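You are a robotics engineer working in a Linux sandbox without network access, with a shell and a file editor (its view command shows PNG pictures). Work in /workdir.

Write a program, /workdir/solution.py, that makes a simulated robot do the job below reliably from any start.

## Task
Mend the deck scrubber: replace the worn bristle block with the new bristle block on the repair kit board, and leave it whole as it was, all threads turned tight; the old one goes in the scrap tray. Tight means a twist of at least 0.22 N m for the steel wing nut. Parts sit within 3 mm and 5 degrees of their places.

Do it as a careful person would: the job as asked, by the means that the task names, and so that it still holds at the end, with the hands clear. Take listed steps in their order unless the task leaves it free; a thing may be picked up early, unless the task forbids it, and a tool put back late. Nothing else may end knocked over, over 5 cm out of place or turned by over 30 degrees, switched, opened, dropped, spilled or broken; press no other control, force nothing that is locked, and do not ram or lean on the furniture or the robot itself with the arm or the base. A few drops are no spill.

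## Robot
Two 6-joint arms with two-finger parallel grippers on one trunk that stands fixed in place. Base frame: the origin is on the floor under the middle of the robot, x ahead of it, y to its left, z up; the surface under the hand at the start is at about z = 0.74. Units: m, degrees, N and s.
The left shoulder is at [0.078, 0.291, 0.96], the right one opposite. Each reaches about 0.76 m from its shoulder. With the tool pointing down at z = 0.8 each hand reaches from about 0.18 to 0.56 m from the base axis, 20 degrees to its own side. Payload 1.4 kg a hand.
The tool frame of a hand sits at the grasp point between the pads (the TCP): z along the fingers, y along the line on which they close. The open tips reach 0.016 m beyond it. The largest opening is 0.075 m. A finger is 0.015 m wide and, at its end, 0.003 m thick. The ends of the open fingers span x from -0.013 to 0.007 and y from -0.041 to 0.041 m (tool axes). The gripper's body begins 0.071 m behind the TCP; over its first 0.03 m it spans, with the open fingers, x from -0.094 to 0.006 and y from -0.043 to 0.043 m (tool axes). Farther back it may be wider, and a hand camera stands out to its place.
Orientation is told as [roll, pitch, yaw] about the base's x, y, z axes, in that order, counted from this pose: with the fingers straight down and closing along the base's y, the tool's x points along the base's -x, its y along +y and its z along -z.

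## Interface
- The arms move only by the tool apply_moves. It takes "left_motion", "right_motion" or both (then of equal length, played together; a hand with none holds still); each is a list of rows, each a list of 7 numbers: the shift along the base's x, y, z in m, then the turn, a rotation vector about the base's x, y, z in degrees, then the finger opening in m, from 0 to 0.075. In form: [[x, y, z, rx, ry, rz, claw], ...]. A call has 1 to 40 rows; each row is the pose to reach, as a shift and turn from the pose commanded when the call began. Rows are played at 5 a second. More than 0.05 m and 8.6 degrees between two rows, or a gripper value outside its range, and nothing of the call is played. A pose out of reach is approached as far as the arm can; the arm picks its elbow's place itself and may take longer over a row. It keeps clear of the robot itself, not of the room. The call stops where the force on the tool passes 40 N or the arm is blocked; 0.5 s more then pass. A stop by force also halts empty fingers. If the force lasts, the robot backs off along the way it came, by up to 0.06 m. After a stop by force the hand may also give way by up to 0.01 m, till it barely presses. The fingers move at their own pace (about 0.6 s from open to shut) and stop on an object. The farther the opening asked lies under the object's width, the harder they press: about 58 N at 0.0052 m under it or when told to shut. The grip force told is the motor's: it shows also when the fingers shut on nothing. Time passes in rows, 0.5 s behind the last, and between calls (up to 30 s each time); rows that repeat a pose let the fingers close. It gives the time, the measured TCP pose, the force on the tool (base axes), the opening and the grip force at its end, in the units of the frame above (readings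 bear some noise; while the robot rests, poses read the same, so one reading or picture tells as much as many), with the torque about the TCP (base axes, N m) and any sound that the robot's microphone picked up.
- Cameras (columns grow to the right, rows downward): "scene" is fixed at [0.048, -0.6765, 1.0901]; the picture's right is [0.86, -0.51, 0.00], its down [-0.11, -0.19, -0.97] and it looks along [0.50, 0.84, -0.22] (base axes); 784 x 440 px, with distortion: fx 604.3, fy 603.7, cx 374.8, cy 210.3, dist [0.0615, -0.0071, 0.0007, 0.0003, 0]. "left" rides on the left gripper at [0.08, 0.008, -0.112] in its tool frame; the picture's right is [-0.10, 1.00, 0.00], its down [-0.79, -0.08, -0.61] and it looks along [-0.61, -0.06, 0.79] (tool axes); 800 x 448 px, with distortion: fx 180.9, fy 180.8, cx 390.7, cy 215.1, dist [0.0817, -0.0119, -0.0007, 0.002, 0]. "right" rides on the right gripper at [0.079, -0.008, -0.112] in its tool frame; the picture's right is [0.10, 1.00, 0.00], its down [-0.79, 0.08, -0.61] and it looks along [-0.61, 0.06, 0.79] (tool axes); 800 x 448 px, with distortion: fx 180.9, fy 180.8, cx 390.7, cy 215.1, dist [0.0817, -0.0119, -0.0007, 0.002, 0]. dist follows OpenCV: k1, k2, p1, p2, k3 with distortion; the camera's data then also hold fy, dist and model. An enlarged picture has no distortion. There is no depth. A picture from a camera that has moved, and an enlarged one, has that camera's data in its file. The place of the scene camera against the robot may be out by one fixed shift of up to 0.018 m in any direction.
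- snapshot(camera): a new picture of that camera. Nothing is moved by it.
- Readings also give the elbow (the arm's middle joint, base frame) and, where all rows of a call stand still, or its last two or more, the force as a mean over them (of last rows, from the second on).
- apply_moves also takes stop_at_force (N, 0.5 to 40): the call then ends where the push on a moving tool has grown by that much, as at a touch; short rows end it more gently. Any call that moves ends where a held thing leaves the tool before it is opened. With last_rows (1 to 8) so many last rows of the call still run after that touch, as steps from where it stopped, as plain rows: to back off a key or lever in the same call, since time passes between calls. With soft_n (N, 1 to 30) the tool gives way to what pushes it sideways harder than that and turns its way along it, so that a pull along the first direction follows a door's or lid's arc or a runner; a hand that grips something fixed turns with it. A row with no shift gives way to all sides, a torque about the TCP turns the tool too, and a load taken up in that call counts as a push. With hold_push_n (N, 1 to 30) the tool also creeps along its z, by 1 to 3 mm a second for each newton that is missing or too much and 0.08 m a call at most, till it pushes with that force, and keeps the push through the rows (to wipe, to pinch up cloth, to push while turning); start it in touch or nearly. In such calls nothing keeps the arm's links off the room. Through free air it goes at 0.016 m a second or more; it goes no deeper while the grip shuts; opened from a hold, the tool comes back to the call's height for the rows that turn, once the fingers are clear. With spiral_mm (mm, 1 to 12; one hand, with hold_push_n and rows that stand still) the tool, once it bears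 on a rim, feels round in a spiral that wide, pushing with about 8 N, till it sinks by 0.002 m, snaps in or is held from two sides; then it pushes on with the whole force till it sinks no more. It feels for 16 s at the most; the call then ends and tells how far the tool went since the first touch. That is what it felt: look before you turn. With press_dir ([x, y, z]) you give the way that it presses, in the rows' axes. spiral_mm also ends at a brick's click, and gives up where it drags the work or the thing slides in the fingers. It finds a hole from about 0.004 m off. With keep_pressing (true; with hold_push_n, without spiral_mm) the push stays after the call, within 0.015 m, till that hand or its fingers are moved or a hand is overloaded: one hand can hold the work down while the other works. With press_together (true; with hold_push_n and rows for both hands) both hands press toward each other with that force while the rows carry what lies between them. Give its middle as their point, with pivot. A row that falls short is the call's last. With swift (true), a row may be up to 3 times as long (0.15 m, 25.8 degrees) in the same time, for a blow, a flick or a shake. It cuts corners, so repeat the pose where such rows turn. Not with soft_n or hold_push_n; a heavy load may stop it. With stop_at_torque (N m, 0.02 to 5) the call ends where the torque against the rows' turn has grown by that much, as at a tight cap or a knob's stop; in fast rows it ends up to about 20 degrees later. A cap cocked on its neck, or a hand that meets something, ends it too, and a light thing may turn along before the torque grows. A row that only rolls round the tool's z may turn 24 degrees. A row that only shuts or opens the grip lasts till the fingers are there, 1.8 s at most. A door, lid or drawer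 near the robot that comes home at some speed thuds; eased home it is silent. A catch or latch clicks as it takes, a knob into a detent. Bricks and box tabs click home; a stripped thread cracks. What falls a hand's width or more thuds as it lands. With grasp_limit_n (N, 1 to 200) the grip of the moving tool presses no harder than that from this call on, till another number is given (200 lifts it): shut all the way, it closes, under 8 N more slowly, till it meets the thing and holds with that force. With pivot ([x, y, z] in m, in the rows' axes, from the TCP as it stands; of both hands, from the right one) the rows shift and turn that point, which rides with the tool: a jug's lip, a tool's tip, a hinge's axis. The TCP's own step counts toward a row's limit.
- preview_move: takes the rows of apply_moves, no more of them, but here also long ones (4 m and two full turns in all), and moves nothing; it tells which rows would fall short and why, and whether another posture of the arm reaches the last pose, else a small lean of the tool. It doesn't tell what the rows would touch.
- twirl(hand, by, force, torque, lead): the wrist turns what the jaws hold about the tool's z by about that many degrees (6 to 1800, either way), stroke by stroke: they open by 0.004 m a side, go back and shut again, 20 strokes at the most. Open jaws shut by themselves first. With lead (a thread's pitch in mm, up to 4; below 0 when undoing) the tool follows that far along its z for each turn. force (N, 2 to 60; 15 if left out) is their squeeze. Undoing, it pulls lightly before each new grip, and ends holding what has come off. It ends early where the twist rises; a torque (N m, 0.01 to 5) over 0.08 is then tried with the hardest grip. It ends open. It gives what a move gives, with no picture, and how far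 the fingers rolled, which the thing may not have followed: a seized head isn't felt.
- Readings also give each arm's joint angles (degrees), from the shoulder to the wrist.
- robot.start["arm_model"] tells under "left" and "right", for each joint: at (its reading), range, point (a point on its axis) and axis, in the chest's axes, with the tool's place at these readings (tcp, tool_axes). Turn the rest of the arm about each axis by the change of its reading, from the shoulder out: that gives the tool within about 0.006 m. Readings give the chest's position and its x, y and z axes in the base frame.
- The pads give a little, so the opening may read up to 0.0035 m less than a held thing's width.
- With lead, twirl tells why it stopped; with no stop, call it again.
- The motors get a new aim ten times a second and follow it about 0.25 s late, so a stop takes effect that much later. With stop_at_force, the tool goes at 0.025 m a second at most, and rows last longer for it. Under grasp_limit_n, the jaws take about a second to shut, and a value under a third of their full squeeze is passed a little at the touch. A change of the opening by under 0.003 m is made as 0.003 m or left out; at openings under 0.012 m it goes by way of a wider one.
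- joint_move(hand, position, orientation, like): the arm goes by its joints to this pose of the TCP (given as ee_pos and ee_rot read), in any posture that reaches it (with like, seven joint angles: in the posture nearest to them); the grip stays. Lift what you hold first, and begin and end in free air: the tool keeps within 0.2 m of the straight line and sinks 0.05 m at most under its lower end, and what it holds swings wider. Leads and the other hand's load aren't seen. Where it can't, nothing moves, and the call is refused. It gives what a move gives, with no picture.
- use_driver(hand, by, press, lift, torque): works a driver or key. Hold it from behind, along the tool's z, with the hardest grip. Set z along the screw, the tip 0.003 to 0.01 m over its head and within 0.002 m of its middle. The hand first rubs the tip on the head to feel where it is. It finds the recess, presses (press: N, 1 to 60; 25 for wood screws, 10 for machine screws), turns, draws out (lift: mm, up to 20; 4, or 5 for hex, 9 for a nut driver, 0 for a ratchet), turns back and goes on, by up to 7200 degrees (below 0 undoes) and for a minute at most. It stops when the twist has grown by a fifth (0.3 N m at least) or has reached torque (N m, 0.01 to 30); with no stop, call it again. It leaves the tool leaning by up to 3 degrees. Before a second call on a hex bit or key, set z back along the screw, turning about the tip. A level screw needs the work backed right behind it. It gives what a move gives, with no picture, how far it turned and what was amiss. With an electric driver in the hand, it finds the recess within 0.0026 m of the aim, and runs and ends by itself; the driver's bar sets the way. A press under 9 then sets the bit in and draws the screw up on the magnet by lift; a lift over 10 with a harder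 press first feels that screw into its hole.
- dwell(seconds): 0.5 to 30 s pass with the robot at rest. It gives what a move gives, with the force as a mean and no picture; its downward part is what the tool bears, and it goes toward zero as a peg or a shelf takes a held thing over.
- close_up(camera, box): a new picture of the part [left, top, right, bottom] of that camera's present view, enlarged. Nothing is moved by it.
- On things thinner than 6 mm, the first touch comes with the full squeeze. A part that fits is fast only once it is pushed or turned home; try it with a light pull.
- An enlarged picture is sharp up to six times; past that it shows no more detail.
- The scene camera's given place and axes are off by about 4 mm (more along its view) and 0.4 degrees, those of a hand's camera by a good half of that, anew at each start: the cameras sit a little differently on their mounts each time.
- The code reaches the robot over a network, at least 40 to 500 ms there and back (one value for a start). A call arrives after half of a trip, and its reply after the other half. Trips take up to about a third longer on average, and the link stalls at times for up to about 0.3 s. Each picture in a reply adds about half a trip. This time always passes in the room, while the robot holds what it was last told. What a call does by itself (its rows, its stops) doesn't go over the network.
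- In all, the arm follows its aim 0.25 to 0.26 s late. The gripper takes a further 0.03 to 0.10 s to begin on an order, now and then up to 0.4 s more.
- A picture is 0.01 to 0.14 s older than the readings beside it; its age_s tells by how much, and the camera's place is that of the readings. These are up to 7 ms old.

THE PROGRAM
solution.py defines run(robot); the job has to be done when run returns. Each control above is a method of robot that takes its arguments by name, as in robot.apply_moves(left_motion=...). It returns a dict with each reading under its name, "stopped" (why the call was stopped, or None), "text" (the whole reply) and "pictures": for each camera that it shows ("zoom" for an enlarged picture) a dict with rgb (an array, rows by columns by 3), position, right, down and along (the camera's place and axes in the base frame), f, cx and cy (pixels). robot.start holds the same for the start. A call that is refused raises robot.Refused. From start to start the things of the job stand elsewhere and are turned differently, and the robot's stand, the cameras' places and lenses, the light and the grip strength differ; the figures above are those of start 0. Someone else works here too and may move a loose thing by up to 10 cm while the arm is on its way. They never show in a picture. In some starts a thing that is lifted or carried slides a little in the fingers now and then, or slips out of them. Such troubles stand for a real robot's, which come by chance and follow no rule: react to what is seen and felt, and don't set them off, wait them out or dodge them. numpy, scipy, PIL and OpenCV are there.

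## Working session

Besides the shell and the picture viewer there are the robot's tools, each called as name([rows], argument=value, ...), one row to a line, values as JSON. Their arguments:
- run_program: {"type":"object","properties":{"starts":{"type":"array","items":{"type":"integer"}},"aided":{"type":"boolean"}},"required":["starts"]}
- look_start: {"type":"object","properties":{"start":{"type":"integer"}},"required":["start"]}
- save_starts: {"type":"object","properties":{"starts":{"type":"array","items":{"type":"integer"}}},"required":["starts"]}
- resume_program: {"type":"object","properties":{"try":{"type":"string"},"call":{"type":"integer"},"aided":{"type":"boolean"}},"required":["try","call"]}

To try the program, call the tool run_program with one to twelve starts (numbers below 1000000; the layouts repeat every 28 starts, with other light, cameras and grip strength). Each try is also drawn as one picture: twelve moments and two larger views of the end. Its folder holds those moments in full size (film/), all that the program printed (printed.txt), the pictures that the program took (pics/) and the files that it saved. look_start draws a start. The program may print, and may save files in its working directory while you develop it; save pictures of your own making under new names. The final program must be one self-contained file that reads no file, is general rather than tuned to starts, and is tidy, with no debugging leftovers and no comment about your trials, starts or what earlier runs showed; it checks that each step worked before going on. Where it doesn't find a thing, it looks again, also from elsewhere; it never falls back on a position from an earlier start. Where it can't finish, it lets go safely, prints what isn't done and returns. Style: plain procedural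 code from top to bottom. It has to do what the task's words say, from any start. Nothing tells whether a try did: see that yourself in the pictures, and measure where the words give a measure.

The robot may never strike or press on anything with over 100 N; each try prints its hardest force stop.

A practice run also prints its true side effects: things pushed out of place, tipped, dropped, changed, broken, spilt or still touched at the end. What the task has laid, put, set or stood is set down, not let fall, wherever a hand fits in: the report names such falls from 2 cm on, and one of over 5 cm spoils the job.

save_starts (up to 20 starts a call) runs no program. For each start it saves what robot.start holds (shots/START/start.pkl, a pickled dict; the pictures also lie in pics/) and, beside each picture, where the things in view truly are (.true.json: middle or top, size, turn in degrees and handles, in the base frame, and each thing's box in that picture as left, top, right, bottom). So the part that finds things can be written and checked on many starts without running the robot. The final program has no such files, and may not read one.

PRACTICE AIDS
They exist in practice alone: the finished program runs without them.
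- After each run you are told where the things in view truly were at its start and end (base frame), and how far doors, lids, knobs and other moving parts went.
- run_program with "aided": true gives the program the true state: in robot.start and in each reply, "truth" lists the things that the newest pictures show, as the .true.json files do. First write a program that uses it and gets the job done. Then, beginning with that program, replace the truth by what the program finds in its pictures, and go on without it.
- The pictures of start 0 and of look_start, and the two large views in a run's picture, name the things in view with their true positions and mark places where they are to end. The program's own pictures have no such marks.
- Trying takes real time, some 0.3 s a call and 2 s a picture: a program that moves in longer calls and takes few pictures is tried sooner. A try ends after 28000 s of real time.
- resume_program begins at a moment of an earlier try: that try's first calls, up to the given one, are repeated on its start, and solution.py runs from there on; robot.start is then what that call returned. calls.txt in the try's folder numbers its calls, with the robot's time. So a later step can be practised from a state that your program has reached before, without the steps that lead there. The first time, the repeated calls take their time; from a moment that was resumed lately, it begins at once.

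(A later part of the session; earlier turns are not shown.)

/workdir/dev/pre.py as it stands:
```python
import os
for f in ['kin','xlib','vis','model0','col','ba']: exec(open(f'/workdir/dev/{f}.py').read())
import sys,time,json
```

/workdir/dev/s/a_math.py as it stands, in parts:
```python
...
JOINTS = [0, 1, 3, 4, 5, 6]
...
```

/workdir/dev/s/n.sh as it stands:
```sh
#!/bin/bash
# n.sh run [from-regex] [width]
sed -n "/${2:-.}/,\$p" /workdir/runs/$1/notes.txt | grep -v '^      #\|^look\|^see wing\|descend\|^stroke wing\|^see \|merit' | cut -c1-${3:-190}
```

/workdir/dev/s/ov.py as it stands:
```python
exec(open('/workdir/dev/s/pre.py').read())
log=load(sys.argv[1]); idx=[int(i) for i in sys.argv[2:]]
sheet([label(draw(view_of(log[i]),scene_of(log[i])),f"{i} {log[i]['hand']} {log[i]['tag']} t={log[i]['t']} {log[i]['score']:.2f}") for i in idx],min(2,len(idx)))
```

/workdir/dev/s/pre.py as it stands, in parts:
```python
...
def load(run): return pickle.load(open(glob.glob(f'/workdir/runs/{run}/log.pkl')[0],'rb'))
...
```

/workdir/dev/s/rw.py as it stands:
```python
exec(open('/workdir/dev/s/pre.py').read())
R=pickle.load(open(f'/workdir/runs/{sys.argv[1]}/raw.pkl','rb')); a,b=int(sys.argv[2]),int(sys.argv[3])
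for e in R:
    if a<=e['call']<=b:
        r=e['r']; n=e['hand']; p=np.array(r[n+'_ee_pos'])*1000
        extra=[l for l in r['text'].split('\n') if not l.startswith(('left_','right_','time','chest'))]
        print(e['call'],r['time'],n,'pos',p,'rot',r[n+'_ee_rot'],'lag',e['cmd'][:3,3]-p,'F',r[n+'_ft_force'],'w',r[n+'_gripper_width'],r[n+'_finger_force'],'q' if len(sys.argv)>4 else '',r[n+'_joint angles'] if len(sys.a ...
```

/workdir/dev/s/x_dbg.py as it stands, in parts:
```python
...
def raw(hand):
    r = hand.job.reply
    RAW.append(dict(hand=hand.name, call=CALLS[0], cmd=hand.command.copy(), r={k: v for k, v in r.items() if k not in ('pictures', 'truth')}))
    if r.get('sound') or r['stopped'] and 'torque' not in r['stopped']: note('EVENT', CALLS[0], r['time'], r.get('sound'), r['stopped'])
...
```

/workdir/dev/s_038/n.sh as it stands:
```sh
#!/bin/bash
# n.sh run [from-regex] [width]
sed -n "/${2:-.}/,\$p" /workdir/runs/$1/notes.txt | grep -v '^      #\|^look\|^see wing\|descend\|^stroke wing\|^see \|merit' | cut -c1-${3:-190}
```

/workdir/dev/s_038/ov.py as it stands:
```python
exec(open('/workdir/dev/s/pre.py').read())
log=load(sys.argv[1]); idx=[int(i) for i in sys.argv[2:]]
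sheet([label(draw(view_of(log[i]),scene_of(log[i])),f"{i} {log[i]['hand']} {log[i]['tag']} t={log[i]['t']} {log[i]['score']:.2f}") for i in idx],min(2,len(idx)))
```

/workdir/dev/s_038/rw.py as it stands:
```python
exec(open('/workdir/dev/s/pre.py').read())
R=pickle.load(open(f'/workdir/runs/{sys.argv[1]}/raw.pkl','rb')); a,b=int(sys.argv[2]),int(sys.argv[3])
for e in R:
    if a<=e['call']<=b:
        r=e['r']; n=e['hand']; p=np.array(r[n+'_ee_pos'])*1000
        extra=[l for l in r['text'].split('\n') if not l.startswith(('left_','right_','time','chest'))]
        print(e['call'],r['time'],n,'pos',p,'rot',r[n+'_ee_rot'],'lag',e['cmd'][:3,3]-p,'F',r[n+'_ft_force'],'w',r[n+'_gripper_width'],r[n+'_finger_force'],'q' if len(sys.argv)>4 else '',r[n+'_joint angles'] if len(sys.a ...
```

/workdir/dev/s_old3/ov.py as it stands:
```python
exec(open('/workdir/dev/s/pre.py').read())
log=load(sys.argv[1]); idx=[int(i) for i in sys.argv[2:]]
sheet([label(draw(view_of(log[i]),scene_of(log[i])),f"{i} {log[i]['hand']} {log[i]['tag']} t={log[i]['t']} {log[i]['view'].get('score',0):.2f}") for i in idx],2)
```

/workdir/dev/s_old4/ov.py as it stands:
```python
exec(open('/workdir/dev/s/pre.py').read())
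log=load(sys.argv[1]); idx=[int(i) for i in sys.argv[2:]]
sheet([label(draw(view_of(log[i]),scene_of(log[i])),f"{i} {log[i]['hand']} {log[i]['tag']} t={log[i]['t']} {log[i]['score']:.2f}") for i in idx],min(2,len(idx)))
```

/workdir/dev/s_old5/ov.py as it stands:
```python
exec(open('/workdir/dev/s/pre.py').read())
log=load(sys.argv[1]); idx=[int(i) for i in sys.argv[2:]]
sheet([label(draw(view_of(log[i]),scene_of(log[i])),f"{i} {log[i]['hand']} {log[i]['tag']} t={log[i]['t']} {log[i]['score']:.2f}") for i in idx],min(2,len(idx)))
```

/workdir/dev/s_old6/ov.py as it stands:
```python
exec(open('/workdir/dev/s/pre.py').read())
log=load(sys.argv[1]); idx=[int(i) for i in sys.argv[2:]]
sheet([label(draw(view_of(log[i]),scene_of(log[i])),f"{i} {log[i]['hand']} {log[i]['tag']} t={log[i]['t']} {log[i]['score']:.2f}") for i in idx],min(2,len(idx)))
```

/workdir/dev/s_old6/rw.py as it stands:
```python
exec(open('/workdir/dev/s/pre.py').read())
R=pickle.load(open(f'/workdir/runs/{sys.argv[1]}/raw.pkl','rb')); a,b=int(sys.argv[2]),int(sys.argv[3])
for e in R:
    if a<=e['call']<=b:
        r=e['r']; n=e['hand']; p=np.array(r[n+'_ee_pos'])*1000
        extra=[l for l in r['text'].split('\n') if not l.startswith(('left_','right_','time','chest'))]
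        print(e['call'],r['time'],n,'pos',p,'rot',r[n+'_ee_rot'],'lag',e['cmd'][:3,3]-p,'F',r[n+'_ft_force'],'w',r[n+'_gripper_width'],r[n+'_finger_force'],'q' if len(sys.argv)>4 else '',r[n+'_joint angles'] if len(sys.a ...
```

```bash
cd /workdir/dev/s; cat > /tmp/q.py <<'E'
exec(open('/workdir/dev/s/pre.py').read())
out=[]
for f in sorted(glob.glob('/workdir/runs/039_*/raw.pkl')):
    R=pickle.load(open(f,'rb')); last={}
    for e in R:
        r=e['r']; n=e['hand']; p=np.array(r[n+'_ee_pos'])*1000; q=np.array(r[n+'_joint angles'])[JOINTS]
        lag=np.linalg.norm(e['cmd'][:3,3]-p)
        if n in last and not r['stopped']:
            out.append((lag,f[18:25],e['call'],n,q-last[n][0],r['time']-last[n][1],q[2],r[n+'_gripper_width']))
        last[n]=q,r['time']
out.sort(key=lambda o:-o[0])
for o in out[:45]: print('%.1f'%o[0],*o[1:5],'%.1f'%o[5],*o[6:])
E
python3 /tmp/q.py; ./n.sh 039_start17 "===== fit_new" | head -120
```

```text
33.3 start32 12 right [ 16.2  40.9 -66.8  33.1  -1.7  17.4] 2.5 36.2 0.0751
31.0 start48 12 right [ 16.2  40.2 -66.   33.   -2.   17.3] 2.4 36.8 0.0749
24.0 start41 12 right [ 16.4  40.5 -66.2  34.8  -1.6  17.7] 3.1 36.6 0.0749
23.6 start12 70 left [0. 0. 0. 0. 0. 0.] 0.8 34.6 0.0215
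22.7 start44 6 left [ 16.1  40.5 -65.8  34.7  -1.9  17.2] 3.0 36.8 0.075
21.5 start37 6 left [ 15.9  40.2 -66.   35.3  -1.8  17.4] 3.2 37.1 0.075
16.7 start12 470 right [-0.7  3.4 -7.   5.1 -1.2 -0.8] 1.5 49.6 0.0325
15.5 start21 7 left [ 0.  -0.4  1.1  0.2  0.   0. ] 0.8 37.9 0.0749
14.3 start21 6 left [ 16.6  40.5 -66.2  37.5  -1.3  17.8] 2.3 36.8 0.0749
13.5 start21 24 left [-0.4  0.6 -0.8 -0.2 -1.4 -0.6] 0.8 68.2 0.0129
13.1 start21 23 left [ 0.6  0.2  5.8 -5.6  2.5  1.2] 2.4 69.0 0.0129
12.8 start21 11 left [-0.2 -0.8  1.1 -2.  -1.3 -0.2] 0.7 111.0 0.0749
12.7 start21 10 left [-42.9 -54.   72.  -17.9  -6.3 -40.8] 5.3 109.9 0.0749
12.5 start21 21 left [-0.4  1.  -2.   1.  -0.8 -0.6] 0.7 63.2 0.0749
12.5 start21 12 left [ 0.5 -0.1  0.2 -1.1 -0.2  0. ] 0.8 111.2 0.0749
12.3 start21 20 left [-0.6  1.2 -1.7  0.7 -2.1 -0.6] 0.9 65.2 0.0749
12.3 start33 7 left [ 0.   0.1 -0.2  0.   0.   0. ] 0.8 37.0 0.075
12.3 start33 304 left [ 1.5 -0.1  0.6 -0.3 -1.3 -5.2] 0.9 83.5 0.0217
12.3 start21 28 left [-0.1  0.9  1.1 -2.1 -0.3 -0.3] 1.2 66.9 0.0129
12.2 start33 500 left [ 0.  -0.1 -0.1  0.2 -0.1  0. ] 0.7 119.5 0.0218
12.2 start12 391 right [-0.5 -0.8  1.5 -1.4 -3.4 -6.1] 1.3 117.9 0.059
12.2 start21 27 left [ 0.   1.3  0.1 -1.2  0.1  0. ] 2.1 65.8 0.0129
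12.2 start33 469 left [-0.2  0.   0.3  0.   0.  -0.1] 1.5 77.2 0.0217
12.1 start33 301 left [ 1.  -1.   1.8 -1.4 -1.9 -4.9] 1.5 82.6 0.0217
12.0 start33 480 left [ 0.  -0.9  1.1 -1.8  0.  -0.3] 0.7 81.3 0.0347
12.0 start33 455 left [ 0.4 -3.3 -2.7  6.5  0.9 -0.1] 2.8 80.7 0.0217
12.0 start21 29 left [ 0.   0.   0.1 -0.2  0.1  0.1] 1.4 67.0 0.0026
11.9 start33 483 left [  7.8 -25.   37.1 -13.    4.6   7.3] 1.9 118.1 0.0347
11.9 start33 458 left [ 0.9 -0.9 -0.3  1.1  1.6  0.5] 1.7 80.4 0.0217
11.8 start33 319 left [-0.1  0.3 -0.3 -0.5 -0.5 -0.2] 0.8 129.2 0.0347
11.8 start33 310 left [ 0.1  0.3 -0.1  0.   0.   0. ] 0.8 86.7 0.0217
11.8 start33 448 left [-0.1  0.   0.8 -2.   0.   0. ] 0.8 83.5 0.035
11.7 start33 282 left [-0.1 -0.1  0.5 -1.5 -0.2 -0.3] 0.8 80.2 0.0348
11.7 start33 499 left [ 0.   0.  -0.2  0.3  0.1  0. ] 1.2 119.6 0.0218
11.7 start33 314 left [ 0.6 -3.2 -3.8  9.1  1.2  0.6] 1.2 79.6 0.0347
11.7 start21 25 left [-0.5  1.7 -2.5  0.8 -1.2 -0.3] 0.8 65.7 0.0129
11.7 start33 311 left [-0.1  0.1  0.  -0.1  0.1 -0.1] 1.3 86.7 0.0346
11.7 start33 502 left [ -5.1  -0.9   1.5  -1.4  -4.7 -11. ] 1.4 124.1 0.0218
11.6 start33 286 left [ 0.   0.   0.  -1.   0.1 -0.1] 0.8 85.5 0.0348
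11.6 start33 315 left [-0.2 -0.1 -0.7 -0.1 -0.3  0. ] 0.7 78.9 0.0347
11.6 start21 19 left [ 40.5  53.7 -44.3  -3.4  -1.8 -48.7] 12.2 66.9 0.0749
11.6 start33 355 left [-3.5 -3.5  5.3 -3.   0.4 -2.6] 1.4 127.1 0.0322
11.5 start33 298 left [ 0.9 -0.1 -0.5  1.   1.6  0. ] 1.4 80.8 0.0217
11.5 start33 444 left [ 0.  -0.1  0.7 -1.6  0.   0. ] 0.7 78.0 0.047
11.5 start12 394 right [-1.  -0.4  1.  -0.6 -5.  -7.1] 1.3 119.8 0.059
===== fit_new_block 500.4
plan 0 45 0.0 False
   held new block [-0.28  0.08  0.75  0.35 -2.12  0.21] all [-0.28  0.08  0.75  0.35 -2.12  0.21] w 32.3 at [ -14.32 -216.54    0.89] 0.71
   held new block [-0.06 -0.07  0.07 -0.21 -0.15 -0.16] all [-0.35  0.01  0.82  0.14 -2.27  0.05] w 32.3 at [ -10.91 -224.61   26.75] 0.76
   held new block [-0.08  0.17 -0.04  0.19  0.12  0.27] all [-0.42  0.18  0.78  0.33 -2.16  0.33] w 32.3 at [ -21.07 -223.57   22.36] 0.81
   held new block [ 0.34  0.03 -0.11  0.05 -0.14  0.15] all [-0.08  0.21  0.68  0.38 -2.29  0.48] w 32.3 at [ -38.46 -224.36   24.62] 0.78
   held new block [-0.38 -0.25 -0.03 -0.32  0.31 -0.54] all [-0.46 -0.05  0.63  0.07 -1.98 -0.07] w 32.3 at [ -55.09 -224.48   25.66] 0.82
   held new block [-0.18 -0.22  0.06 -0.26  0.06 -0.47] all [-0.64 -0.27  0.68 -0.19 -1.93 -0.54] w 32.3 at [ -55.29 -199.03   25.81] 0.8
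   held new block [ 0.56  0.4  -0.1   0.47 -0.27  0.88] all [-0.07  0.13  0.6   0.27 -2.19  0.35] w 32.3 at [ -54.1  -149.1    26.11] 0.82
   held new block [-0.28  0.07  0.07 -0.03  0.08  0.01] all [-0.35  0.19  0.66  0.24 -2.12  0.37] w 32.3 at [ -54.81 -124.61   27.23] 0.82
   held new block [-0.28 -0.58  0.18 -0.61 -0.06 -1.08] all [-0.63 -0.39  0.83 -0.35 -2.18 -0.73] w 32.3 at [-54.8  -77.37  26.76] 0.78
   held new block [ 0.34  0.57 -0.15  0.7   0.01  1.11] all [-0.28  0.18  0.69  0.33 -2.16  0.39] w 32.3 at [-54.33 -27.91  26.38] 0.73
   held new block [-0.02  0.04 -0.01  0.01  0.02  0.05] all [-0.3   0.21  0.67  0.34 -2.15  0.45] w 32.3 at [-44.26 -29.29  20.86] 0.74
   held new block [-0.25 -0.02  0.08 -0.09  0.02 -0.06] all [-0.56  0.2   0.74  0.25 -2.12  0.38] w 32.3 at [-30.25 -28.39  17.66] 0.74
slide -20 t 544.5 tip [ -7.69 -28.93  27.86] yaw -0.21 lag [-1.15  1.21 -1.76] F [-3.82 -0.11  1.8 ] w 32.6 18.4  
slide -10 t 545.7 tip [  2.9  -28.01  27.96] yaw -0.0 lag [-1.75  0.32 -1.87] F [-3.89  0.25  0.9 ] w 32.6 18.8  
slide 0 t 546.9 tip [ 11.72 -28.28  27.98] yaw -0.0 lag [-0.58  0.62 -1.88] F [-5.23  0.61  0.6 ] w 32.6 18.5  
slide 15 t 548.3 tip [ 26.65 -28.69  27.96] yaw -0.08 lag [-0.55  1.05 -1.89] F [-5.37  0.61  2.4 ] w 32.6 18.4  
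slide 30 t 549.7 tip [ 41.45 -27.83  27.66] yaw -0.07 lag [-0.4   0.21 -1.6 ] F [-9.05  0.64  3.7 ] w 32.6 19.1  
home t 551.6 tip [ 47.07 -27.82  25.78] yaw -0.38 lag [7.6  0.2  0.09] F [-12.59  -0.46  10.7 ] w 32.6 16.2  
   held new block [ 0.65 -0.23  1.25 -0.29 -3.71 -0.11] all [ 0.05 -0.03  2.02 -0.03 -5.83  0.26] w 32.6 at [ 36.82 -28.45  13.2 ] 0.53
TROUBLE the new block is not home 556.7
CHECKPOINT trouble389 call 389 t 556.7
home t 567.1 tip [ 45.97 -27.36  27.82] yaw -0.21 lag [ 8.53  1.   -1.66] F [-12.3   -0.02   4.7 ] w 32.6 15.3  
   held new block [ 1.14  0.5  -0.66 -0.35 -6.15  0.31] all [-0.02 -0.2  -0.99 -0.13 -5.88  0.22] w 32.6 at [ 36.26 -28.6   12.26] 0.63
CHECKPOINT fit_new_block call 405 t 571.7
===== put_bar_back 571.7
   held clamp bar [ 0.03  0.4   0.41 -0.69  0.51  0.14] all [ 0.03  0.4   0.41 -0.69  0.51  0.14] w 21.8 at [-80.17   0.53   1.3 ] 0.76
   held clamp bar [-0.41 -1.64 -1.75 -0.37  1.12  0.13] all [-0.4  -1.26 -1.32 -1.05  1.64  0.26] w 21.8 at [-80.67  -0.42  34.49] 0.77
   held clamp bar [-0.16 -0.53 -0.45 -0.04  0.62  0.  ] all [-0.56 -1.8  -1.75 -1.1   2.25  0.26] w 21.8 at [-80.34  -0.75  40.24] 0.79
   held clamp bar [ 0.1  -0.65 -0.71 -0.09 -1.05  0.02] all [-0.49 -2.46 -2.45 -1.18  1.21  0.29] w 21.8 at [-67.34  -4.16  42.24] 0.72
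   held clamp bar [ 0.13  1.54  1.51  0.49  1.08 -0.16] all [-0.34 -0.89 -0.98 -0.7   2.29  0.11] w 21.8 at [-38.69  -6.39  43.7 ] 0.75
   held clamp bar [ 0.16  0.11  0.16 -0.   -0.99 -0.01] all [-0.18 -0.79 -0.83 -0.7   1.3   0.11] w 21.8 at [-36.87  -5.57  37.59] 0.76
   hole [ 2.03  1.34 -1.34]
   held clamp bar [-0.05  0.17  0.25  0.13  0.7  -0.04] all [-0.22 -0.61 -0.57 -0.57  2.    0.07] w 21.8 at [-40.37  -6.47  37.25] 0.75
   hole [-1.87  0.3  -1.52]
   held clamp bar [-0.26 -0.28 -0.51 -0.21  1.12  0.04] all [-0.5  -0.9  -1.07 -0.78  3.12  0.11] w 21.8 at [-38.27  -7.31  38.84] 0.74
   hole [ 0.73 -0.37  1.28]
   held clamp bar [ 0.19  1.06  0.89  0.21 -0.63 -0.06] all [-0.27  0.18 -0.21 -0.57  2.49  0.05] w 21.8 at [-38.42  -6.13  24.68] 0.73
bar end [-37.02  -7.79  10.18  -1.02 -14.98  20.2 ] t 625.6 tip [-77.38 102.21   3.11] yaw -70.22 lag [ 1.2  -1.32  1.69] F [-0.71 -0.14  0.9 ] w 23.4 20.5  
guide [19.86 13.   38.  ] -0.5 t 630.4 tip [-75.88  95.4   70.85] yaw -70.29 lag [ 1.16 -1.26  4.14] F [ 0.42  0.28 -5.2 ] w 21.8 22.4  
guide [19.86 13.   38.  ] -0.4 t 631.6 tip [-75.57  96.23  70.52] yaw -70.23 lag [ 0.81 -1.96  4.53] F [-0.07 -1.34 -5.6 ] w 21.8 22.3  
guide [19.86 13.   38.  ] -0.4 t 632.4 tip [-76.06  95.9   72.09] yaw -70.33 lag [ 1.43 -1.96  4.56] F [ 1.63 -0.49 -5.5 ] w 21.8 22.7  
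guide [13.24 13.   38.  ] -0.1 t 633.8 tip [-50.21 102.52  73.5 ] yaw -76.28 lag [ 0.48 -1.21  4.09] F [ 0.29 -2.69 -4.5 ] w 21.8 22.5  
guide [ 6.62 13.   38.  ] -0.8 t 635.3 tip [-26.02 107.24  73.2 ] yaw -82.84 lag [ 1.6  -2.09  4.18] F [-0.99 -1.56 -5.  ] w 21.8 22.1  
guide [ 0. 13. 38.] -0.4 t 636.7 tip [ -0.1  109.27  74.18] yaw -89.59 lag [ 1.21 -2.38  3.39] F [-1.43  5.37 -5.1 ] w 21.8 22.7  
guide [ 0 13 38] -0.6 t 638.1 tip [ -0.29 108.36  75.29] yaw -89.92 lag [ 1.28 -1.67  2.21] F [ 0.14 -2.69 -2.3 ] w 21.8 22.3  
guide [ 0 13 38] -0.2 t 638.8 tip [ -0.3  108.36  75.19] yaw -89.92 lag [ 1.4  -1.26  1.84] F [-0.42 -1.56 -2.2 ] w 21.8 22.7  
guide [ 0  6 38] -0.3 t 641.8 tip [ -0.19 112.92  48.09] yaw -89.92 lag [ 1.43 -0.42  1.03] F [-0.21 -2.19 -0.1 ] w 21.8 22.5  
guide [ 0  6 38] -0.8 t 643.1 tip [ -0.06 112.97  47.87] yaw -90.05 lag [ 1.28 -1.04  1.29] F [-1.77 -0.49 -0.9 ] w 21.8 22.4  
guide [ 0  6 38] -1.0 t 643.9 tip [ -0.38 112.86  47.24] yaw -90.15 lag [ 1.59 -0.92  1.36] F [-0.36 -0.64  1.  ] w 21.8 22.3  
guide [ 0.  -0.8 38. ] -1.2 t 646.9 tip [ -0.06 114.75  20.03] yaw -90.02 lag [ 1.47 -0.91  1.18] F [-0.64  0.36  2.5 ] w 21.8 22.7  
TROUBLE the clamp bar is not in its place 652.4
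CHECKPOINT trouble482 call 482 t 652.4
bar end [ 0.25  2.4  21.69  1.01  3.08 -0.44] t 662.1 tip [  0.4  117.83  27.  ] yaw -90.68 lag [ 1.51 -0.87  2.08] F [-0.72  0.69  3.4 ] w 21.8 21.4  
guide [-0.47 13.   38.  ] 2.0 t 665.9 tip [  0.56 111.17  73.83] yaw -91.01 lag [ 1.99 -1.7   2.54] F [-0.3   4.31 -2.3 ] w 21.8 20.4  
guide [-0.47 13.   38.  ] 1.2 t 667.2 tip [  1.42 110.35  73.48] yaw -90.87 lag [ 1.17 -1.62  2.58] F [ 1.35 -3.79 -2.5 ] w 21.8 21.1  
guide [-0.47 13.   38.  ] 1.2 t 668.0 tip [  1.32 110.43  73.39] yaw -90.87 lag [ 1.39 -1.72  3.16] F [ 1.1  -2.03 -1.7 ] w 21.8 21.3  
guide [-0.31 13.   38.  ] 1.3 t 669.4 tip [  0.82 110.09  74.32] yaw -90.67 lag [ 1.52 -1.49  2.79] F [ 2.01 -4.55 -1.5 ] w 21.8 21.1  
guide [-0.16 13.   38.  ] 1.2 t 670.8 tip [  0.46 110.16  74.12] yaw -90.57 lag [ 1.27 -1.64  2.98] F [ 0.58 -0.7  -3.8 ] w 21.8 21.1  
guide [ 0. 13. 38.] 1.2 t 672.2 tip [  0.46 110.16  74.12] yaw -90.57 lag [ 0.66 -1.63  2.98] F [ 1.3 -1.1 -2.7] w 21.8 20.8  
guide [ 0 13 38] 1.2 t 673.5 tip [  0.29 110.17  73.87] yaw -90.58 lag [ 0.84 -1.68  3.19] F [ 0.49  0.36 -1.7 ] w 21.8 21.2  
guide [ 0 13 38] 1.2 t 674.3 tip [ -0.64 110.25  73.75] yaw -90.07 lag [ 1.62 -1.77  3.59] F [-0.06 -0.64 -3.2 ] w 21.8 21.5  
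guide [ 0  6 38] 1.2 t 677.3 tip [ -0.12 115.14  47.8 ] yaw -89.73 lag [ 1.42 -1.31  2.11] F [ 0.29 -0.42  1.4 ] w 21.8 21.1  
guide [ 0  6 38] 1.3 t 678.6 tip [ -1.18 115.42  47.59] yaw -89.9 lag [ 2.45 -1.52  2.39] F [ 1.17 -2.1  -0.3 ] w 21.8 21.2  
guide [ 0  6 38] 1.4 t 679.4 tip [ -0.77 115.71  47.2 ] yaw -89.8 lag [ 2.55 -1.65  2.44] F [ 0.31 -1.41  0.2 ] w 21.8 21.5  
guide [ 0.  -0.8 38. ] 1.6 t 682.4 tip [  0.33 114.1   23.61] yaw -90.19 lag [ 1.85  1.82 -1.08] F [-0.88  5.29 13.6 ] w 21.8 21.0  
TROUBLE the clamp bar is not in its place 687.5
CHECKPOINT trouble511 call 511 t 687.5
CHECKPOINT put_bar_back call 513 t 689.0
===== put_nut_back 689.0
   held wing nut [ 0.01  0.53  0.27 -1.01 -0.06  0.67] all [ 0.01  0.53  0.27 -1.01 -0.06  0.67] w 2.9 at [-25.43  59.63  40.15] 0.66
   held wing nut [ 0.    0.06  0.04  0.11 -0.03  0.06] all [ 0.01  0.59  0.31 -0.9  -0.09  0.73] w 2.9 at [-25.14  60.51  45.67] 0.64
   held wing nut [ 0.02  0.04 -0.06  0.28 -0.1   0.03] all [ 0.03  0.63  0.26 -0.62 -0.19  0.76] w 2.9 at [-25.4   39.33  46.  ] 0.54
   held wing nut [-0.03 -0.02  0.18 -0.52  0.16 -0.84] all [ 0.    0.61  0.44 -1.14 -0.04 -0.08] w 2.9 at [-22.96   0.05  46.17] 0.64
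   held wing nut [-0.03  0.04  0.06 -0.06  0.16  0.02] all [-0.03  0.65  0.49 -1.2   0.12 -0.06] w 2.9 at [ 0.9  -1.2  45.64] 0.62
   held wing nut [-0.02  0.1  -0.08  1.02  0.4   0.51] all [-0.05  0.75  0.41 -0.18  0.53  0.44] w 2.9 at [-0.99 -1.38 43.53] 0.57
   held wing nut [-0.01  0.04  0.07 -0.19 -0.12 -0.4 ] all [-0.06  0.78  0.48 -0.37  0.41  0.04] w 2.9 at [ 0.01  0.18 44.21] 0.59
   held wing nut [-0.01 -0.31 -0.35 -0.36  0.37  0.66] all [-0.07  0.47  0.13 -0.73  0.78  0.69] w 2.9 at [-0.78 -0.21 36.03] 0.58
CHECKPOINT nut_on call 554 t 728.4
stroke STALL wing_grip from 83.64 turned -26.36 level [-1.08 -0.61 28.45] t 995.0 55:55/0.05/2.6 53:54/0.28/2.9 50:52/0.40/2.9 48:50/0.39/2.9 45:48/0.49/2.9 43:45/0.44/2.9 40:43/0.47/3.2 38:
stroke STALL hub_grip from 41.67 turned -68.33 level [-0.82 -0.21 28.45] t 1022.9 17:17/0.21/15.7 14:16/0.33/15.7 12:15/0.59/15.7 9:12/0.65/15.7 7:10/0.68/15.7 4:7/0.69/15.7 2:5/0.74/15.7 -1
stroke STALL wing_grip from 13.23 turned -96.77 level [-1.03 -0.04 28.45] t 1036.9 12:12/0.19/2.9 9:11/0.41/3.2 7:9/0.47/3.2 4:7/0.51/3.5 2:5/0.63/3.8 -1:3/0.71/4.2
stroke STALL wing_grip from 13.23 turned -96.77 level [-1.03 -0.04 28.45] t 1045.0 2:4/-0.47/4.2 4:6/-0.49/3.8 7:8/-0.38/3.5 9:10/-0.27/3.2 12:11/-0.12/2.9 14:13/0.10/2.9 17:14/0.27/2.9 19:1
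stroke STALL wing_grip from 13.23 turned -96.77 level [-1.03 -0.04 28.45] t 1052.7 22:19/-0.34/3.5 19:17/-0.26/3.2 17:15/-0.12/2.9 12:12/0.13/2.9 10:11/0.31/3.2 7:10/0.45/3.2 5:8/0.59/3.5 2:
TIGHT angle 3.19 turned -106.81 level [-1.03 -0.04 28.45]
CHECKPOINT put_nut_back call 737 t 1057.3
```

```bash
cd /workdir/dev/s; sed -n '/^home/,/===== put_bar/p' /workdir/runs/039_start17/notes.txt | cut -c1-200; sed -n '/^home/,/===== put_bar/p' /workdir/runs/039_start45/notes.txt | cut -c1-200; sed -n '/t 646.9/,/CHECKPOINT trouble482/p;/t 682.4/,/===== put_nut/p' /workdir/runs/039_start17/notes.txt | cut -c1-200
```

```text
home t 551.6 tip [ 47.07 -27.82  25.78] yaw -0.38 lag [7.6  0.2  0.09] F [-12.59  -0.46  10.7 ] w 32.6 16.2  
look right [-0.66 -0.67  0.33 -0.05 -0.48  0.03] [0.54 0.54 0.53] 988
      #131 c384 t552
see new block [ 35.76 -29.19  13.56  -0.92  -2.34  -1.32] 0.43
      #132 c385 t552
see new block [ 38.66 -28.46  13.99  -1.03  -6.84   0.49] 0.59
      #133 c385 t552
see new block [ 36.82 -28.45  13.2   -0.04  -2.63  -0.06] 0.53
      #134 c385 t552
   held new block [ 0.65 -0.23  1.25 -0.29 -3.71 -0.11] all [ 0.05 -0.03  2.02 -0.03 -5.83  0.26] w 32.6 at [ 36.82 -28.45  13.2 ] 0.53
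look right [ 0.46  3.49 -2.05  0.09  0.27  0.39] [0.33 0.53 0.53] 845
      #135 c389 t557
see new block [ 36.77 -28.59  12.39  -0.22  -2.38  -0.12] 0.64
      #136 c389 t557
TROUBLE the new block is not home 556.7
CHECKPOINT trouble389 call 389 t 556.7
look right [-0.02 -1.73  0.86  0.18  0.1  -0.28] [0.55 0.54 0.55] 846
      #137 c393 t560
see new block [ 35.59 -28.63  12.29   0.06  -3.38  -0.2 ] 0.66
      #138 c393 t560
look right [-0.16 -1.08 -0.4   0.01 -0.1  -0.06] [0.54 0.54 0.54] 849
      #139 c395 t561
see new block [ 36.39 -28.81  12.79  -0.    -2.86  -0.55] 0.52
      #140 c395 t561
   descend [-0.92 -0.19 -1.32]
home t 567.1 tip [ 45.97 -27.36  27.82] yaw -0.21 lag [ 8.53  1.   -1.66] F [-12.3   -0.02   4.7 ] w 32.6 15.3  
look right [-0.34 -1.09  0.74  0.09 -0.1   0.03] [0.52 0.51 0.5 ] 886
      #141 c400 t567
see new block [ 36.26 -28.6   12.26  -0.32  -4.56  -0.04] 0.63
      #142 c401 t567
   held new block [ 1.14  0.5  -0.66 -0.35 -6.15  0.31] all [-0.02 -0.2  -0.99 -0.13 -5.88  0.22] w 32.6 at [ 36.26 -28.6   12.26] 0.63
look right [ 0.71  2.83 -1.45 -0.12  0.44  0.04] [0.56 0.54 0.54] 890
      #143 c405 t572
see new block [ 35.45 -28.72  12.98  -0.31  -4.17  -0.05] 0.73
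      #144 c405 t572
CHECKPOINT fit_new_block call 405 t 571.7
===== put_bar_back 571.7
home t 596.0 tip [ 43.83 -27.64  25.69] yaw -0.17 lag [ 8.18 -0.91  0.59] F [-12.51   0.19   8.4 ] w 32.5 18.8  
look right [ 0.27 -0.97  0.52 -0.05  0.32  0.35] [0.51 0.52 0.52] 968
      #127 c380 t596
see new block [ 36.36 -28.9   13.78  -0.42  -4.41  -0.28] 0.66
      #128 c381 t596
   held new block [ 0.88 -0.54  1.74 -0.74 -6.2  -0.61] all [ 2.12 -0.31  2.67 -0.19 -8.03 -0.27] w 32.5 at [ 36.36 -28.9   13.78] 0.66
look right [ 0.35  3.37 -1.53  0.03  0.02  0.33] [0.38 0.54 0.54] 822
      #129 c385 t601
see new block [ 35.69 -29.06  13.94  -0.88  -4.6   -0.58] 0.69
      #130 c385 t601
TROUBLE the new block is not home 601.4
CHECKPOINT trouble385 call 385 t 601.4
look right [ 0.19 -2.28  0.72  0.05 -0.04 -0.55] [0.55 0.56 0.56] 818
      #131 c389 t606
see new block [ 35.59 -28.74  13.59  -0.43  -4.64  -0.13] 0.66
      #132 c389 t606
look right [ 0.05 -0.45 -0.61 -0.02 -0.08  0.08] [0.56 0.55 0.55] 822
      #133 c391 t607
see new block [ 35.6  -28.7   13.52  -0.07  -4.57   0.01] 0.64
      #134 c391 t607
   descend [1.37 0.79 1.08]
home t 614.2 tip [ 42.31 -26.44  24.87] yaw 0.4 lag [ 8.85 -1.35 -2.78] F [-12.15   0.84   7.6 ] w 32.5 16.1  
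look right [-0.64 -0.87  1.07 -0.08  0.21 -0.09] [0.54 0.54 0.54] 891
      #135 c396 t614
see new block [ 36.44 -27.05  13.     1.23  -5.79   0.95] 0.67
      #136 c397 t614
   held new block [ 3.22  0.2  -0.16  1.13 -7.66  0.74] all [ 4.23  0.27  2.45  1.1  -7.68  0.59] w 32.5 at [ 36.44 -27.05  13.  ] 0.67
look right [ 1.28  2.84 -1.49 -0.18  1.03  0.02] [0.55 0.55 0.55] 914
      #137 c401 t620
see new block [ 35.51 -27.08  13.75   1.18  -5.03   0.82] 0.74
      #138 c401 t620
CHECKPOINT fit_new_block call 401 t 619.5
===== put_bar_back 619.5
guide [ 0.  -0.8 38. ] -1.2 t 646.9 tip [ -0.06 114.75  20.03] yaw -90.02 lag [ 1.47 -0.91  1.18] F [-0.64  0.36  2.5 ] w 21.8 22.7  
look left [ 4.64 -0.63 -2.14 -0.53  1.19  0.66] [0.5  0.64 0.63] 215
      #171 c482 t652
see clamp bar [ 0.22 -2.75 20.51  2.02  0.95 -0.54] 0.79
      #172 c482 t652
TROUBLE the clamp bar is not in its place 652.4
CHECKPOINT trouble482 call 482 t 652.4
guide [ 0.  -0.8 38. ] 1.6 t 682.4 tip [  0.33 114.1   23.61] yaw -90.19 lag [ 1.85  1.82 -1.08] F [-0.88  5.29 13.6 ] w 21.8 21.0  
look left [ 2.5  -0.54 -2.09 -0.36  1.28  0.43] [0.55 0.53 0.54] 263
      #180 c511 t688
see clamp bar [ 1.3   0.79 21.16  1.28  0.31 -0.4 ] 0.83
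      #181 c511 t688
TROUBLE the clamp bar is not in its place 687.5
CHECKPOINT trouble511 call 511 t 687.5
look left [-2.5   1.14 -0.48 -0.68 -1.36  0.22] [0.52 0.54 0.53] 319
      #182 c513 t689
see clamp bar [ 0.27  0.88 21.13  0.81  1.09 -0.28] 0.85
      #183 c513 t689
CHECKPOINT put_bar_back call 513 t 689.0
===== put_nut_back 689.0
```

```bash
cd /workdir/dev/s; python3 rw.py 039_start12 56 76 q | cut -c1-260; grep -n -B14 -A8 "EVENT 72" /workdir/runs/039_start12/notes.txt | cut -c1-420;  grep -n -B8 -A8 "EVENT 266" /workdir/runs/039_start12/notes.txt | cut -c1-220; python3 rw.py 039_start12 255 268 | cut -c1-160
```

```text
56 77.4 left pos [463.   42.2 807.9] rot [-0.5, -2.5, 46.0] lag [ 1.64 -1.25  0.11] F [6.2, -4.0, -0.1] w 0.0035 51.4 q [28.3, 55.9, 0.0, 61.2, 61.7, 92.3, 74.3] left joints allow a turn about the tool's z of: [200.0, -40.0]
57 78.2 left pos [462.8  41.6 807.8] rot [-0.3, -2.5, 48.2] lag [ 2.37 -1.12  0.22] F [-2.6, 2.3, -1.7] w 0.0037 51.6 q [28.4, 55.9, 0.0, 61.2, 62.1, 92.3, 76.5] left joints allow a turn about the tool's z of: [200.0, -30.0]
58 79.1 left pos [463.   41.2 807.7] rot [0.0, -2.5, 50.6] lag [ 2.72 -1.17  0.33] F [1.1, 0.8, -0.4] w 0.0043 51.1 q [28.4, 55.9, 0.0, 61.2, 62.4, 92.4, 78.9] left joints allow a turn about the tool's z of: [210.0, -30.0]
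59 80.5 left pos [465.1  40.3 808.8] rot [0.0, -2.5, 54.0] lag [ 0.62 -0.27 -0.77] F [-4.4, 2.1, 0.2] w 0.0132 0.4 q [28.3, 55.9, 0.0, 61.0, 62.8, 92.4, 82.3] left joints allow a turn about the tool's z of: [210.0, -30.0]
60 81.7 left pos [465.   39.9 829.2] rot [-0.5, -2.7, 51.6] lag [-0.1   0.75  3.05] F [4.6, -2.9, -0.3] w 0.0132 0.2 q [28.4, 54.5, 0.0, 58.8, 65.7, 92.5, 80.0] left joints allow a turn about the tool's z of: [200.0, -30.0]
61 82.5 left pos [465.   39.9 829.2] rot [-0.5, -2.7, 51.7] lag [-0.1   0.75  3.05] F [5.3, -3.1, -0.1] w 0.0132 0.2 q [28.4, 54.5, 0.0, 58.8, 65.7, 92.5, 80.0] left joints allow a turn about the tool's z of: [200.0, -30.0]
63 85.2 left pos [467.3  48.9 813.8] rot [0.3, -34.6, 37.6] lag [ 1.64 -0.19  1.61] F [5.2, -4.1, -0.1] w 0.0222 0.0 q [38.4, 47.5, 0.0, 77.2, 46.3, 123.5, 73.3] left joints allow a turn about the tool's z of: [200.0, -40.0]
65 87.4 left pos [469.8  48.4 805.2] rot [0.5, -35.5, 37.0] lag [ 0.51  0.66 -1.26] F [0.6, 0.1, 0.9] w 0.0222 0.0 q [38.6, 48.6, 0.0, 77.5, 44.5, 124.4, 72.9] left joints allow a turn about the tool's z of: [200.0, -40.0]
66 88.6 left pos [469.   48.3 792.8] rot [0.5, -35.5, 37.0] lag [ 0.72  1.36 -1.92] F [-0.7, 0.0, 1.2] w 0.0222 0.1 q [38.7, 49.6, 0.0, 78.5, 42.4, 124.4, 72.9] left joints allow a turn about the tool's z of: [200.0, -40.0]
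67 90.0 left pos [469.3  49.8 792.3] rot [1.0, -35.7, 37.1] lag [ 0.42 -0.14 -1.42] F [-1.9, 1.5, 2.3] w 0.0155 50.8 q [38.7, 50.0, 0.0, 78.0, 43.1, 124.8, 73.2] left joints allow a turn about the tool's z of: [200.0, -40.0]
68 93.9 left pos [469.6  50.8 793.3] rot [3.8, -37.0, 66.7] lag [ 0.79 -2.   -0.43] F [-8.3, 7.2, 1.3] w 0.0155 51.5 q [38.5, 72.3, 0.0, 35.3, 87.9, 124.2, 111.2] left joints allow a turn about the tool's z of: [0.0, 0.0]
69 95.3 left pos [470.4  50.5 793.2] rot [3.2, -36.9, 68.1] lag [-0.01 -1.7  -0.33] F [-5.9, 4.8, 1.2] w 0.0215 0.1 q [38.4, 72.6, 0.0, 34.6, 88.3, 124.0, 112.3] left joints allow a turn about the tool's z of: [0.0, 0.0]
70 96.1 left pos [470.4  50.5 793.2] rot [3.1, -36.9, 68.1] lag [-0.25 -1.54 23.56] F [-5.0, 4.5, 1.6] w 0.0215 0.1 q [38.4, 72.6, 0.0, 34.6, 88.3, 124.0, 112.3] left hand out of reach, approached as far as the arm can: row 1 (row 1: joint 4 at its end (1 is a
72 99.9 left pos [464.7  39.9 833.2] rot [0.0, -3.1, 48.6] lag [-0.93  0.44  0.16] F [1.2, -0.4, -0.4] w 0.013 0.0 q [28.7, 55.2, 0.0, 56.5, 67.6, 93.0, 77.2] left joints allow a turn about the tool's z of: [200.0, -40.0] stopped in row 6 (left hand): the held
74 102.2 left pos [463.6  39.4 822. ] rot [0.5, -2.0, 47.2] lag [ 0.16 -0.48 -1.19] F [-2.4, 1.1, 0.7] w 0.013 0.1 q [28.5, 56.8, 0.0, 56.2, 67.0, 92.0, 75.7] left joints allow a turn about the tool's z of: [200.0, -40.0]
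75 103.3 left pos [464.2  38.7 810.9] rot [0.6, -2.0, 47.0] lag [-0.25 -0.2  -2.06] F [0.1, -0.5, 1.6] w 0.013 0.0 q [28.5, 57.8, 0.0, 56.9, 65.3, 92.1, 75.6] left joints allow a turn about the tool's z of: [200.0, -40.0]
76 104.8 left pos [463.2  39.2 810.3] rot [0.8, -2.0, 46.8] lag [ 0.75 -0.7  -1.46] F [-0.7, -0.8, 2.4] w 0.0027 51.0 q [28.5, 57.8, 0.0, 57.0, 65.4, 92.1, 75.3] left joints allow a turn about the tool's z of: [200.0, -40.0]
49-look left [-0.13  1.78 -1.26 -0.03 -1.14 -0.19] [0.69 0.69 0.69] 777
50-      #17 c62 t82
51-see wing nut [ -0.38   0.32  28.39   0.    -0.   -52.62] 0.65
52-      #18 c62 t82
53-see wing nut [ -0.84  -0.06  29.17  -0.    -0.01 -52.47] 0.67
54-      #19 c62 t82
55-look left [-0.26 -0.37 -0.32 -0.29  0.27 -0.36] [0.64 0.63 0.64] 789
56-      #20 c64 t85
57-see wing nut [ -0.41   0.54  29.12   0.    -0.   127.74] 0.67
58-      #21 c64 t85
59-see wing nut [ -1.03   0.13  29.5    0.     0.   127.73] 0.68
60-      #22 c64 t85
61-   descend [ 0.09  0.85 -1.18]
62-stroke hub_grip from 37.73 turned 127.73 level [-0.91  0.06 28.49] t 93.9 69:67/0.16/15.5
63:EVENT 72 99.9 None stopped in row 6 (left hand): the held thing left the tool; the commanded pose is now the measured one
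64-look left [ 0.31  1.5  -0.33  0.12 -0.89  0.78] [0.7 0.7 0.7] 783
65-      #23 c73 t100
66-see wing nut [ -0.57   0.15  27.91  -0.    -0.   137.45] 0.71
67-      #24 c73 t100
68-see wing nut [ -0.63   0.14  27.99  -0.    -0.01 137.4 ] 0.71
69-      #25 c73 t100
70-   descend [-0.4   0.21 -1.11]
71-stroke wing_grip from 47.4 turned 137.4 level [-0.72  0.11 28.45] t 106.6 82:81/0.10/2.7
235-      #86 c254 t436
236-guide [-0. 13. 38.] -0.6 t 437.2 tip [ -0.44 108.31  71.67] yaw -90.36 lag [ 0.84 -0.28  2.54] F [ 3.   -0.04 -2.9 ] w 21.7 20.4  
237-guide [-0. 13. 38.] -1.2 t 438.0 tip [ -0.31 108.41  71.88] yaw -90.35 lag [ 0.88 -0.92  3.29] F [ 3.   -0.04 -5.3 ] w 21.7 20.7  
238-guide [ 6.67 13.   38.  ] -1.0 t 439.5 tip [-27.28 107.24  72.94] yaw -83.19 lag [ 2.31 -1.3   3.21] F [ 0.6   0.09 -5.1 ] w 21.7 20.6  
239-guide [13.33 13.   38.  ] -0.3 t 440.9 tip [-52.9  102.33  73.71] yaw -76.3 lag [ 2.46 -0.22  2.57] F [ 7.47 -1.81 -4.7 ] w 21.7 20.3  
240-guide [20. 13. 38.] -0.3 t 442.3 tip [-77.59  94.79  73.52] yaw -69.96 lag [ 2.58 -0.08  2.82] F [ 5.06 -2.57 -5.  ] w 21.7 21.0  
241-guide [20.  -2.5 20. ] -0.3 t 446.1 tip [-79.6  101.02  15.22] yaw -69.51 lag [ 1.86  0.76 -0.85] F [-0.28  1.5   2.  ] w 22.0 21.0  
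242-lowered [1.8, 2.6, 3.8, 8.2, 12.7] t 450.1 tip [-79.46 101.15   1.27] yaw -69.42 lag [ 1.7   0.65 -4.07] F [-1.67  2.22 12.7 ] w 21.7 20.8  
243:EVENT 266 450.9 None stopped in row 1 (left hand): the force on the tool passed its limit at 40 N (the readings are from after the stop); the commanded pose is now the measured one
244-look left [-1.58 -1.43  0.35 -0.06 -0.49  0.15] [0.66 0.65 0.65] 549
245-      #87 c271 t455
246-see clamp bar [-38.51 -10.44   8.55  -1.97 -14.8   21.45] 0.89
247-      #88 c271 t455
248-look left [ 0.43 -0.14  0.1   0.08  0.4   0.04] [0.6  0.59 0.59] 609
249-      #89 c273 t457
250-see clamp bar [-38.85 -10.08   9.93  -1.7  -13.49  21.38] 0.89
251-      #90 c273 t457
255 437.2 left pos [475.6 163.7 837.5] rot [-0.8, -29.1, -90.7] lag [ 0.85 -0.27  2.54] F [3.0, 0.0, -2.9] w 0.0217 20.4   left joints allow a turn about the to
256 438.0 left pos [475.7 163.8 837.7] rot [-0.7, -29.1, -90.7] lag [ 0.89 -0.9   3.29] F [3.0, 0.0, -5.3] w 0.0217 20.7   left joints allow a turn about the to
257 439.5 left pos [447.7 162.3 838.6] rot [-1.6, -28.5, -83.5] lag [ 2.33 -1.26  3.21] F [0.6, 0.1, -5.1] w 0.0217 20.6   left joints allow a turn about the to
258 440.9 left pos [421.  157.2 839.2] rot [-2.3, -28.4, -76.6] lag [ 2.46 -0.19  2.57] F [7.5, -1.7, -4.7] w 0.0217 20.3   left joints allow a turn about the t
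259 442.3 left pos [395.  149.4 838.7] rot [-2.3, -28.1, -70.3] lag [ 2.58 -0.04  2.82] F [5.1, -2.5, -5.0] w 0.0217 21.0   left joints allow a turn about the t
260 446.1 left pos [393.5 155.  780.2] rot [-3.0, -26.0, -69.8] lag [ 1.85  0.79 -0.85] F [-0.3, 1.5, 2.0] w 0.022 21.0   left joints allow a turn about the too
261 446.9 left pos [394.  155.  775.2] rot [-3.0, -26.0, -69.8] lag [ 1.36  0.78 -1.02] F [-1.2, 1.1, 1.8] w 0.0217 20.3   left joints allow a turn about the to
262 447.7 left pos [393.7 155.1 772.7] rot [-3.0, -26.0, -69.8] lag [ 1.67  0.68 -1.53] F [-0.4, 0.4, 2.6] w 0.0217 20.7   left joints allow a turn about the to
263 448.5 left pos [393.8 155.3 769.5] rot [-3.0, -26.0, -69.8] lag [ 1.57  0.48 -1.34] F [-1.4, 0.5, 3.8] w 0.022 20.4   left joints allow a turn about the too
264 449.3 left pos [393.7 155.1 766.8] rot [-3.1, -26.0, -69.8] lag [ 1.68  0.68 -1.66] F [0.5, 0.7, 8.2] w 0.0217 20.6   left joints allow a turn about the too
265 450.1 left pos [393.7 155.1 766.2] rot [-3.1, -25.9, -69.7] lag [ 1.69  0.67 -4.07] F [-1.7, 2.2, 12.7] w 0.0217 20.8   left joints allow a turn about the t
266 450.9 left pos [393.9 153.4 766.6] rot [-2.9, -26.0, -69.7] lag [ 1.49  2.37 -4.47] F [2.5, -0.7, 2.8] w 0.0297 0.1   left joints allow a turn about the too
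267 452.1 left pos [393.  154.2 794.6] rot [-2.8, -26.0, -69.7] lag [ 0.8  -0.76  2.13] F [0.7, 0.3, -4.1] w 0.0348 0.0   left joints allow a turn about the too
268 453.1 left pos [391.  154.7 854.2] rot [-2.8, -26.1, -69.8] lag [ 1.77 -0.42  3.05] F [0.2, 0.3, -4.1] w 0.0348 0.0   left joints allow a turn about the too
```

```bash
cd /workdir/dev/s; python3 ov.py 039_start17 172 181 183 136; grep -h -B2 -A1 "^CHECKPOINT put_bar_back" /workdir/runs/03[789]_*/notes.txt | grep "^see"
```

```text
see clamp bar [ 0.49  1.55 19.59  0.24 -1.28 -0.22] 0.93
see clamp bar [ 0.36  1.34 20.05  0.51  3.19 -0.1 ] 0.87
see clamp bar [ 0.82  1.35 19.43  0.06 -1.08  0.24] 0.93
see clamp bar [ 0.31  0.23 18.72  0.15  1.52 -0.16] 0.92
see clamp bar [ 0.54 -0.73 20.67  1.13  0.42 -0.56] 0.86
see clamp bar [ 1.07  1.8  20.45  0.52 -1.66 -0.14] 0.86
see clamp bar [-0.09  1.75 19.98  0.44  1.09 -0.12] 0.93
see clamp bar [-0.65 -5.66 18.27  2.3   0.21 -0.36] 0.86
see clamp bar [ 1.14  2.4  21.07  0.58  0.97  0.01] 0.82
see clamp bar [ 0.21  1.3  19.47  0.2  -2.29 -0.44] 0.94
see clamp bar [ 0.74  1.57 19.83  0.58 -1.32 -0.26] 0.9
see clamp bar [ 0.95  1.35 20.62  0.6  -1.22 -0.22] 0.87
see clamp bar [ 0.64  0.87 18.95  0.19 -0.07 -0.03] 0.93
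see clamp bar [-0.76  2.31 21.03  0.59  5.71 -0.18] 0.9
see clamp bar [ 0.63 -0.17 19.38  0.24 -1.95 -0.3 ] 0.92
see clamp bar [ 0.95  1.68 19.89  0.49  0.07 -0.08] 0.9
see clamp bar [ 0.74  1.81 20.2   0.3   1.12 -0.07] 0.88
see clamp bar [ 0.91 -0.52 19.02  0.27 -1.39 -0.05] 0.92
see clamp bar [ 1.12  0.84 19.25  0.27 -1.11  0.  ] 0.88
see clamp bar [ 0.2   1.05 19.44  0.51  0.42 -0.14] 0.94
see clamp bar [ 0.27  0.88 21.13  0.81  1.09 -0.28] 0.85
see clamp bar [ 0.97 -0.18 19.76  0.95 -1.86 -0.2 ] 0.85
see clamp bar [ 0.6   1.95 20.63  0.31  0.52 -0.32] 0.88
see clamp bar [ 1.06  1.8  19.92  0.26 -1.31  0.05] 0.89
see clamp bar [ 0.74  1.25 19.2   0.31  0.58  0.11] 0.92
see clamp bar [ 0.65  1.47 20.07  0.8   0.58 -0.32] 0.88
```

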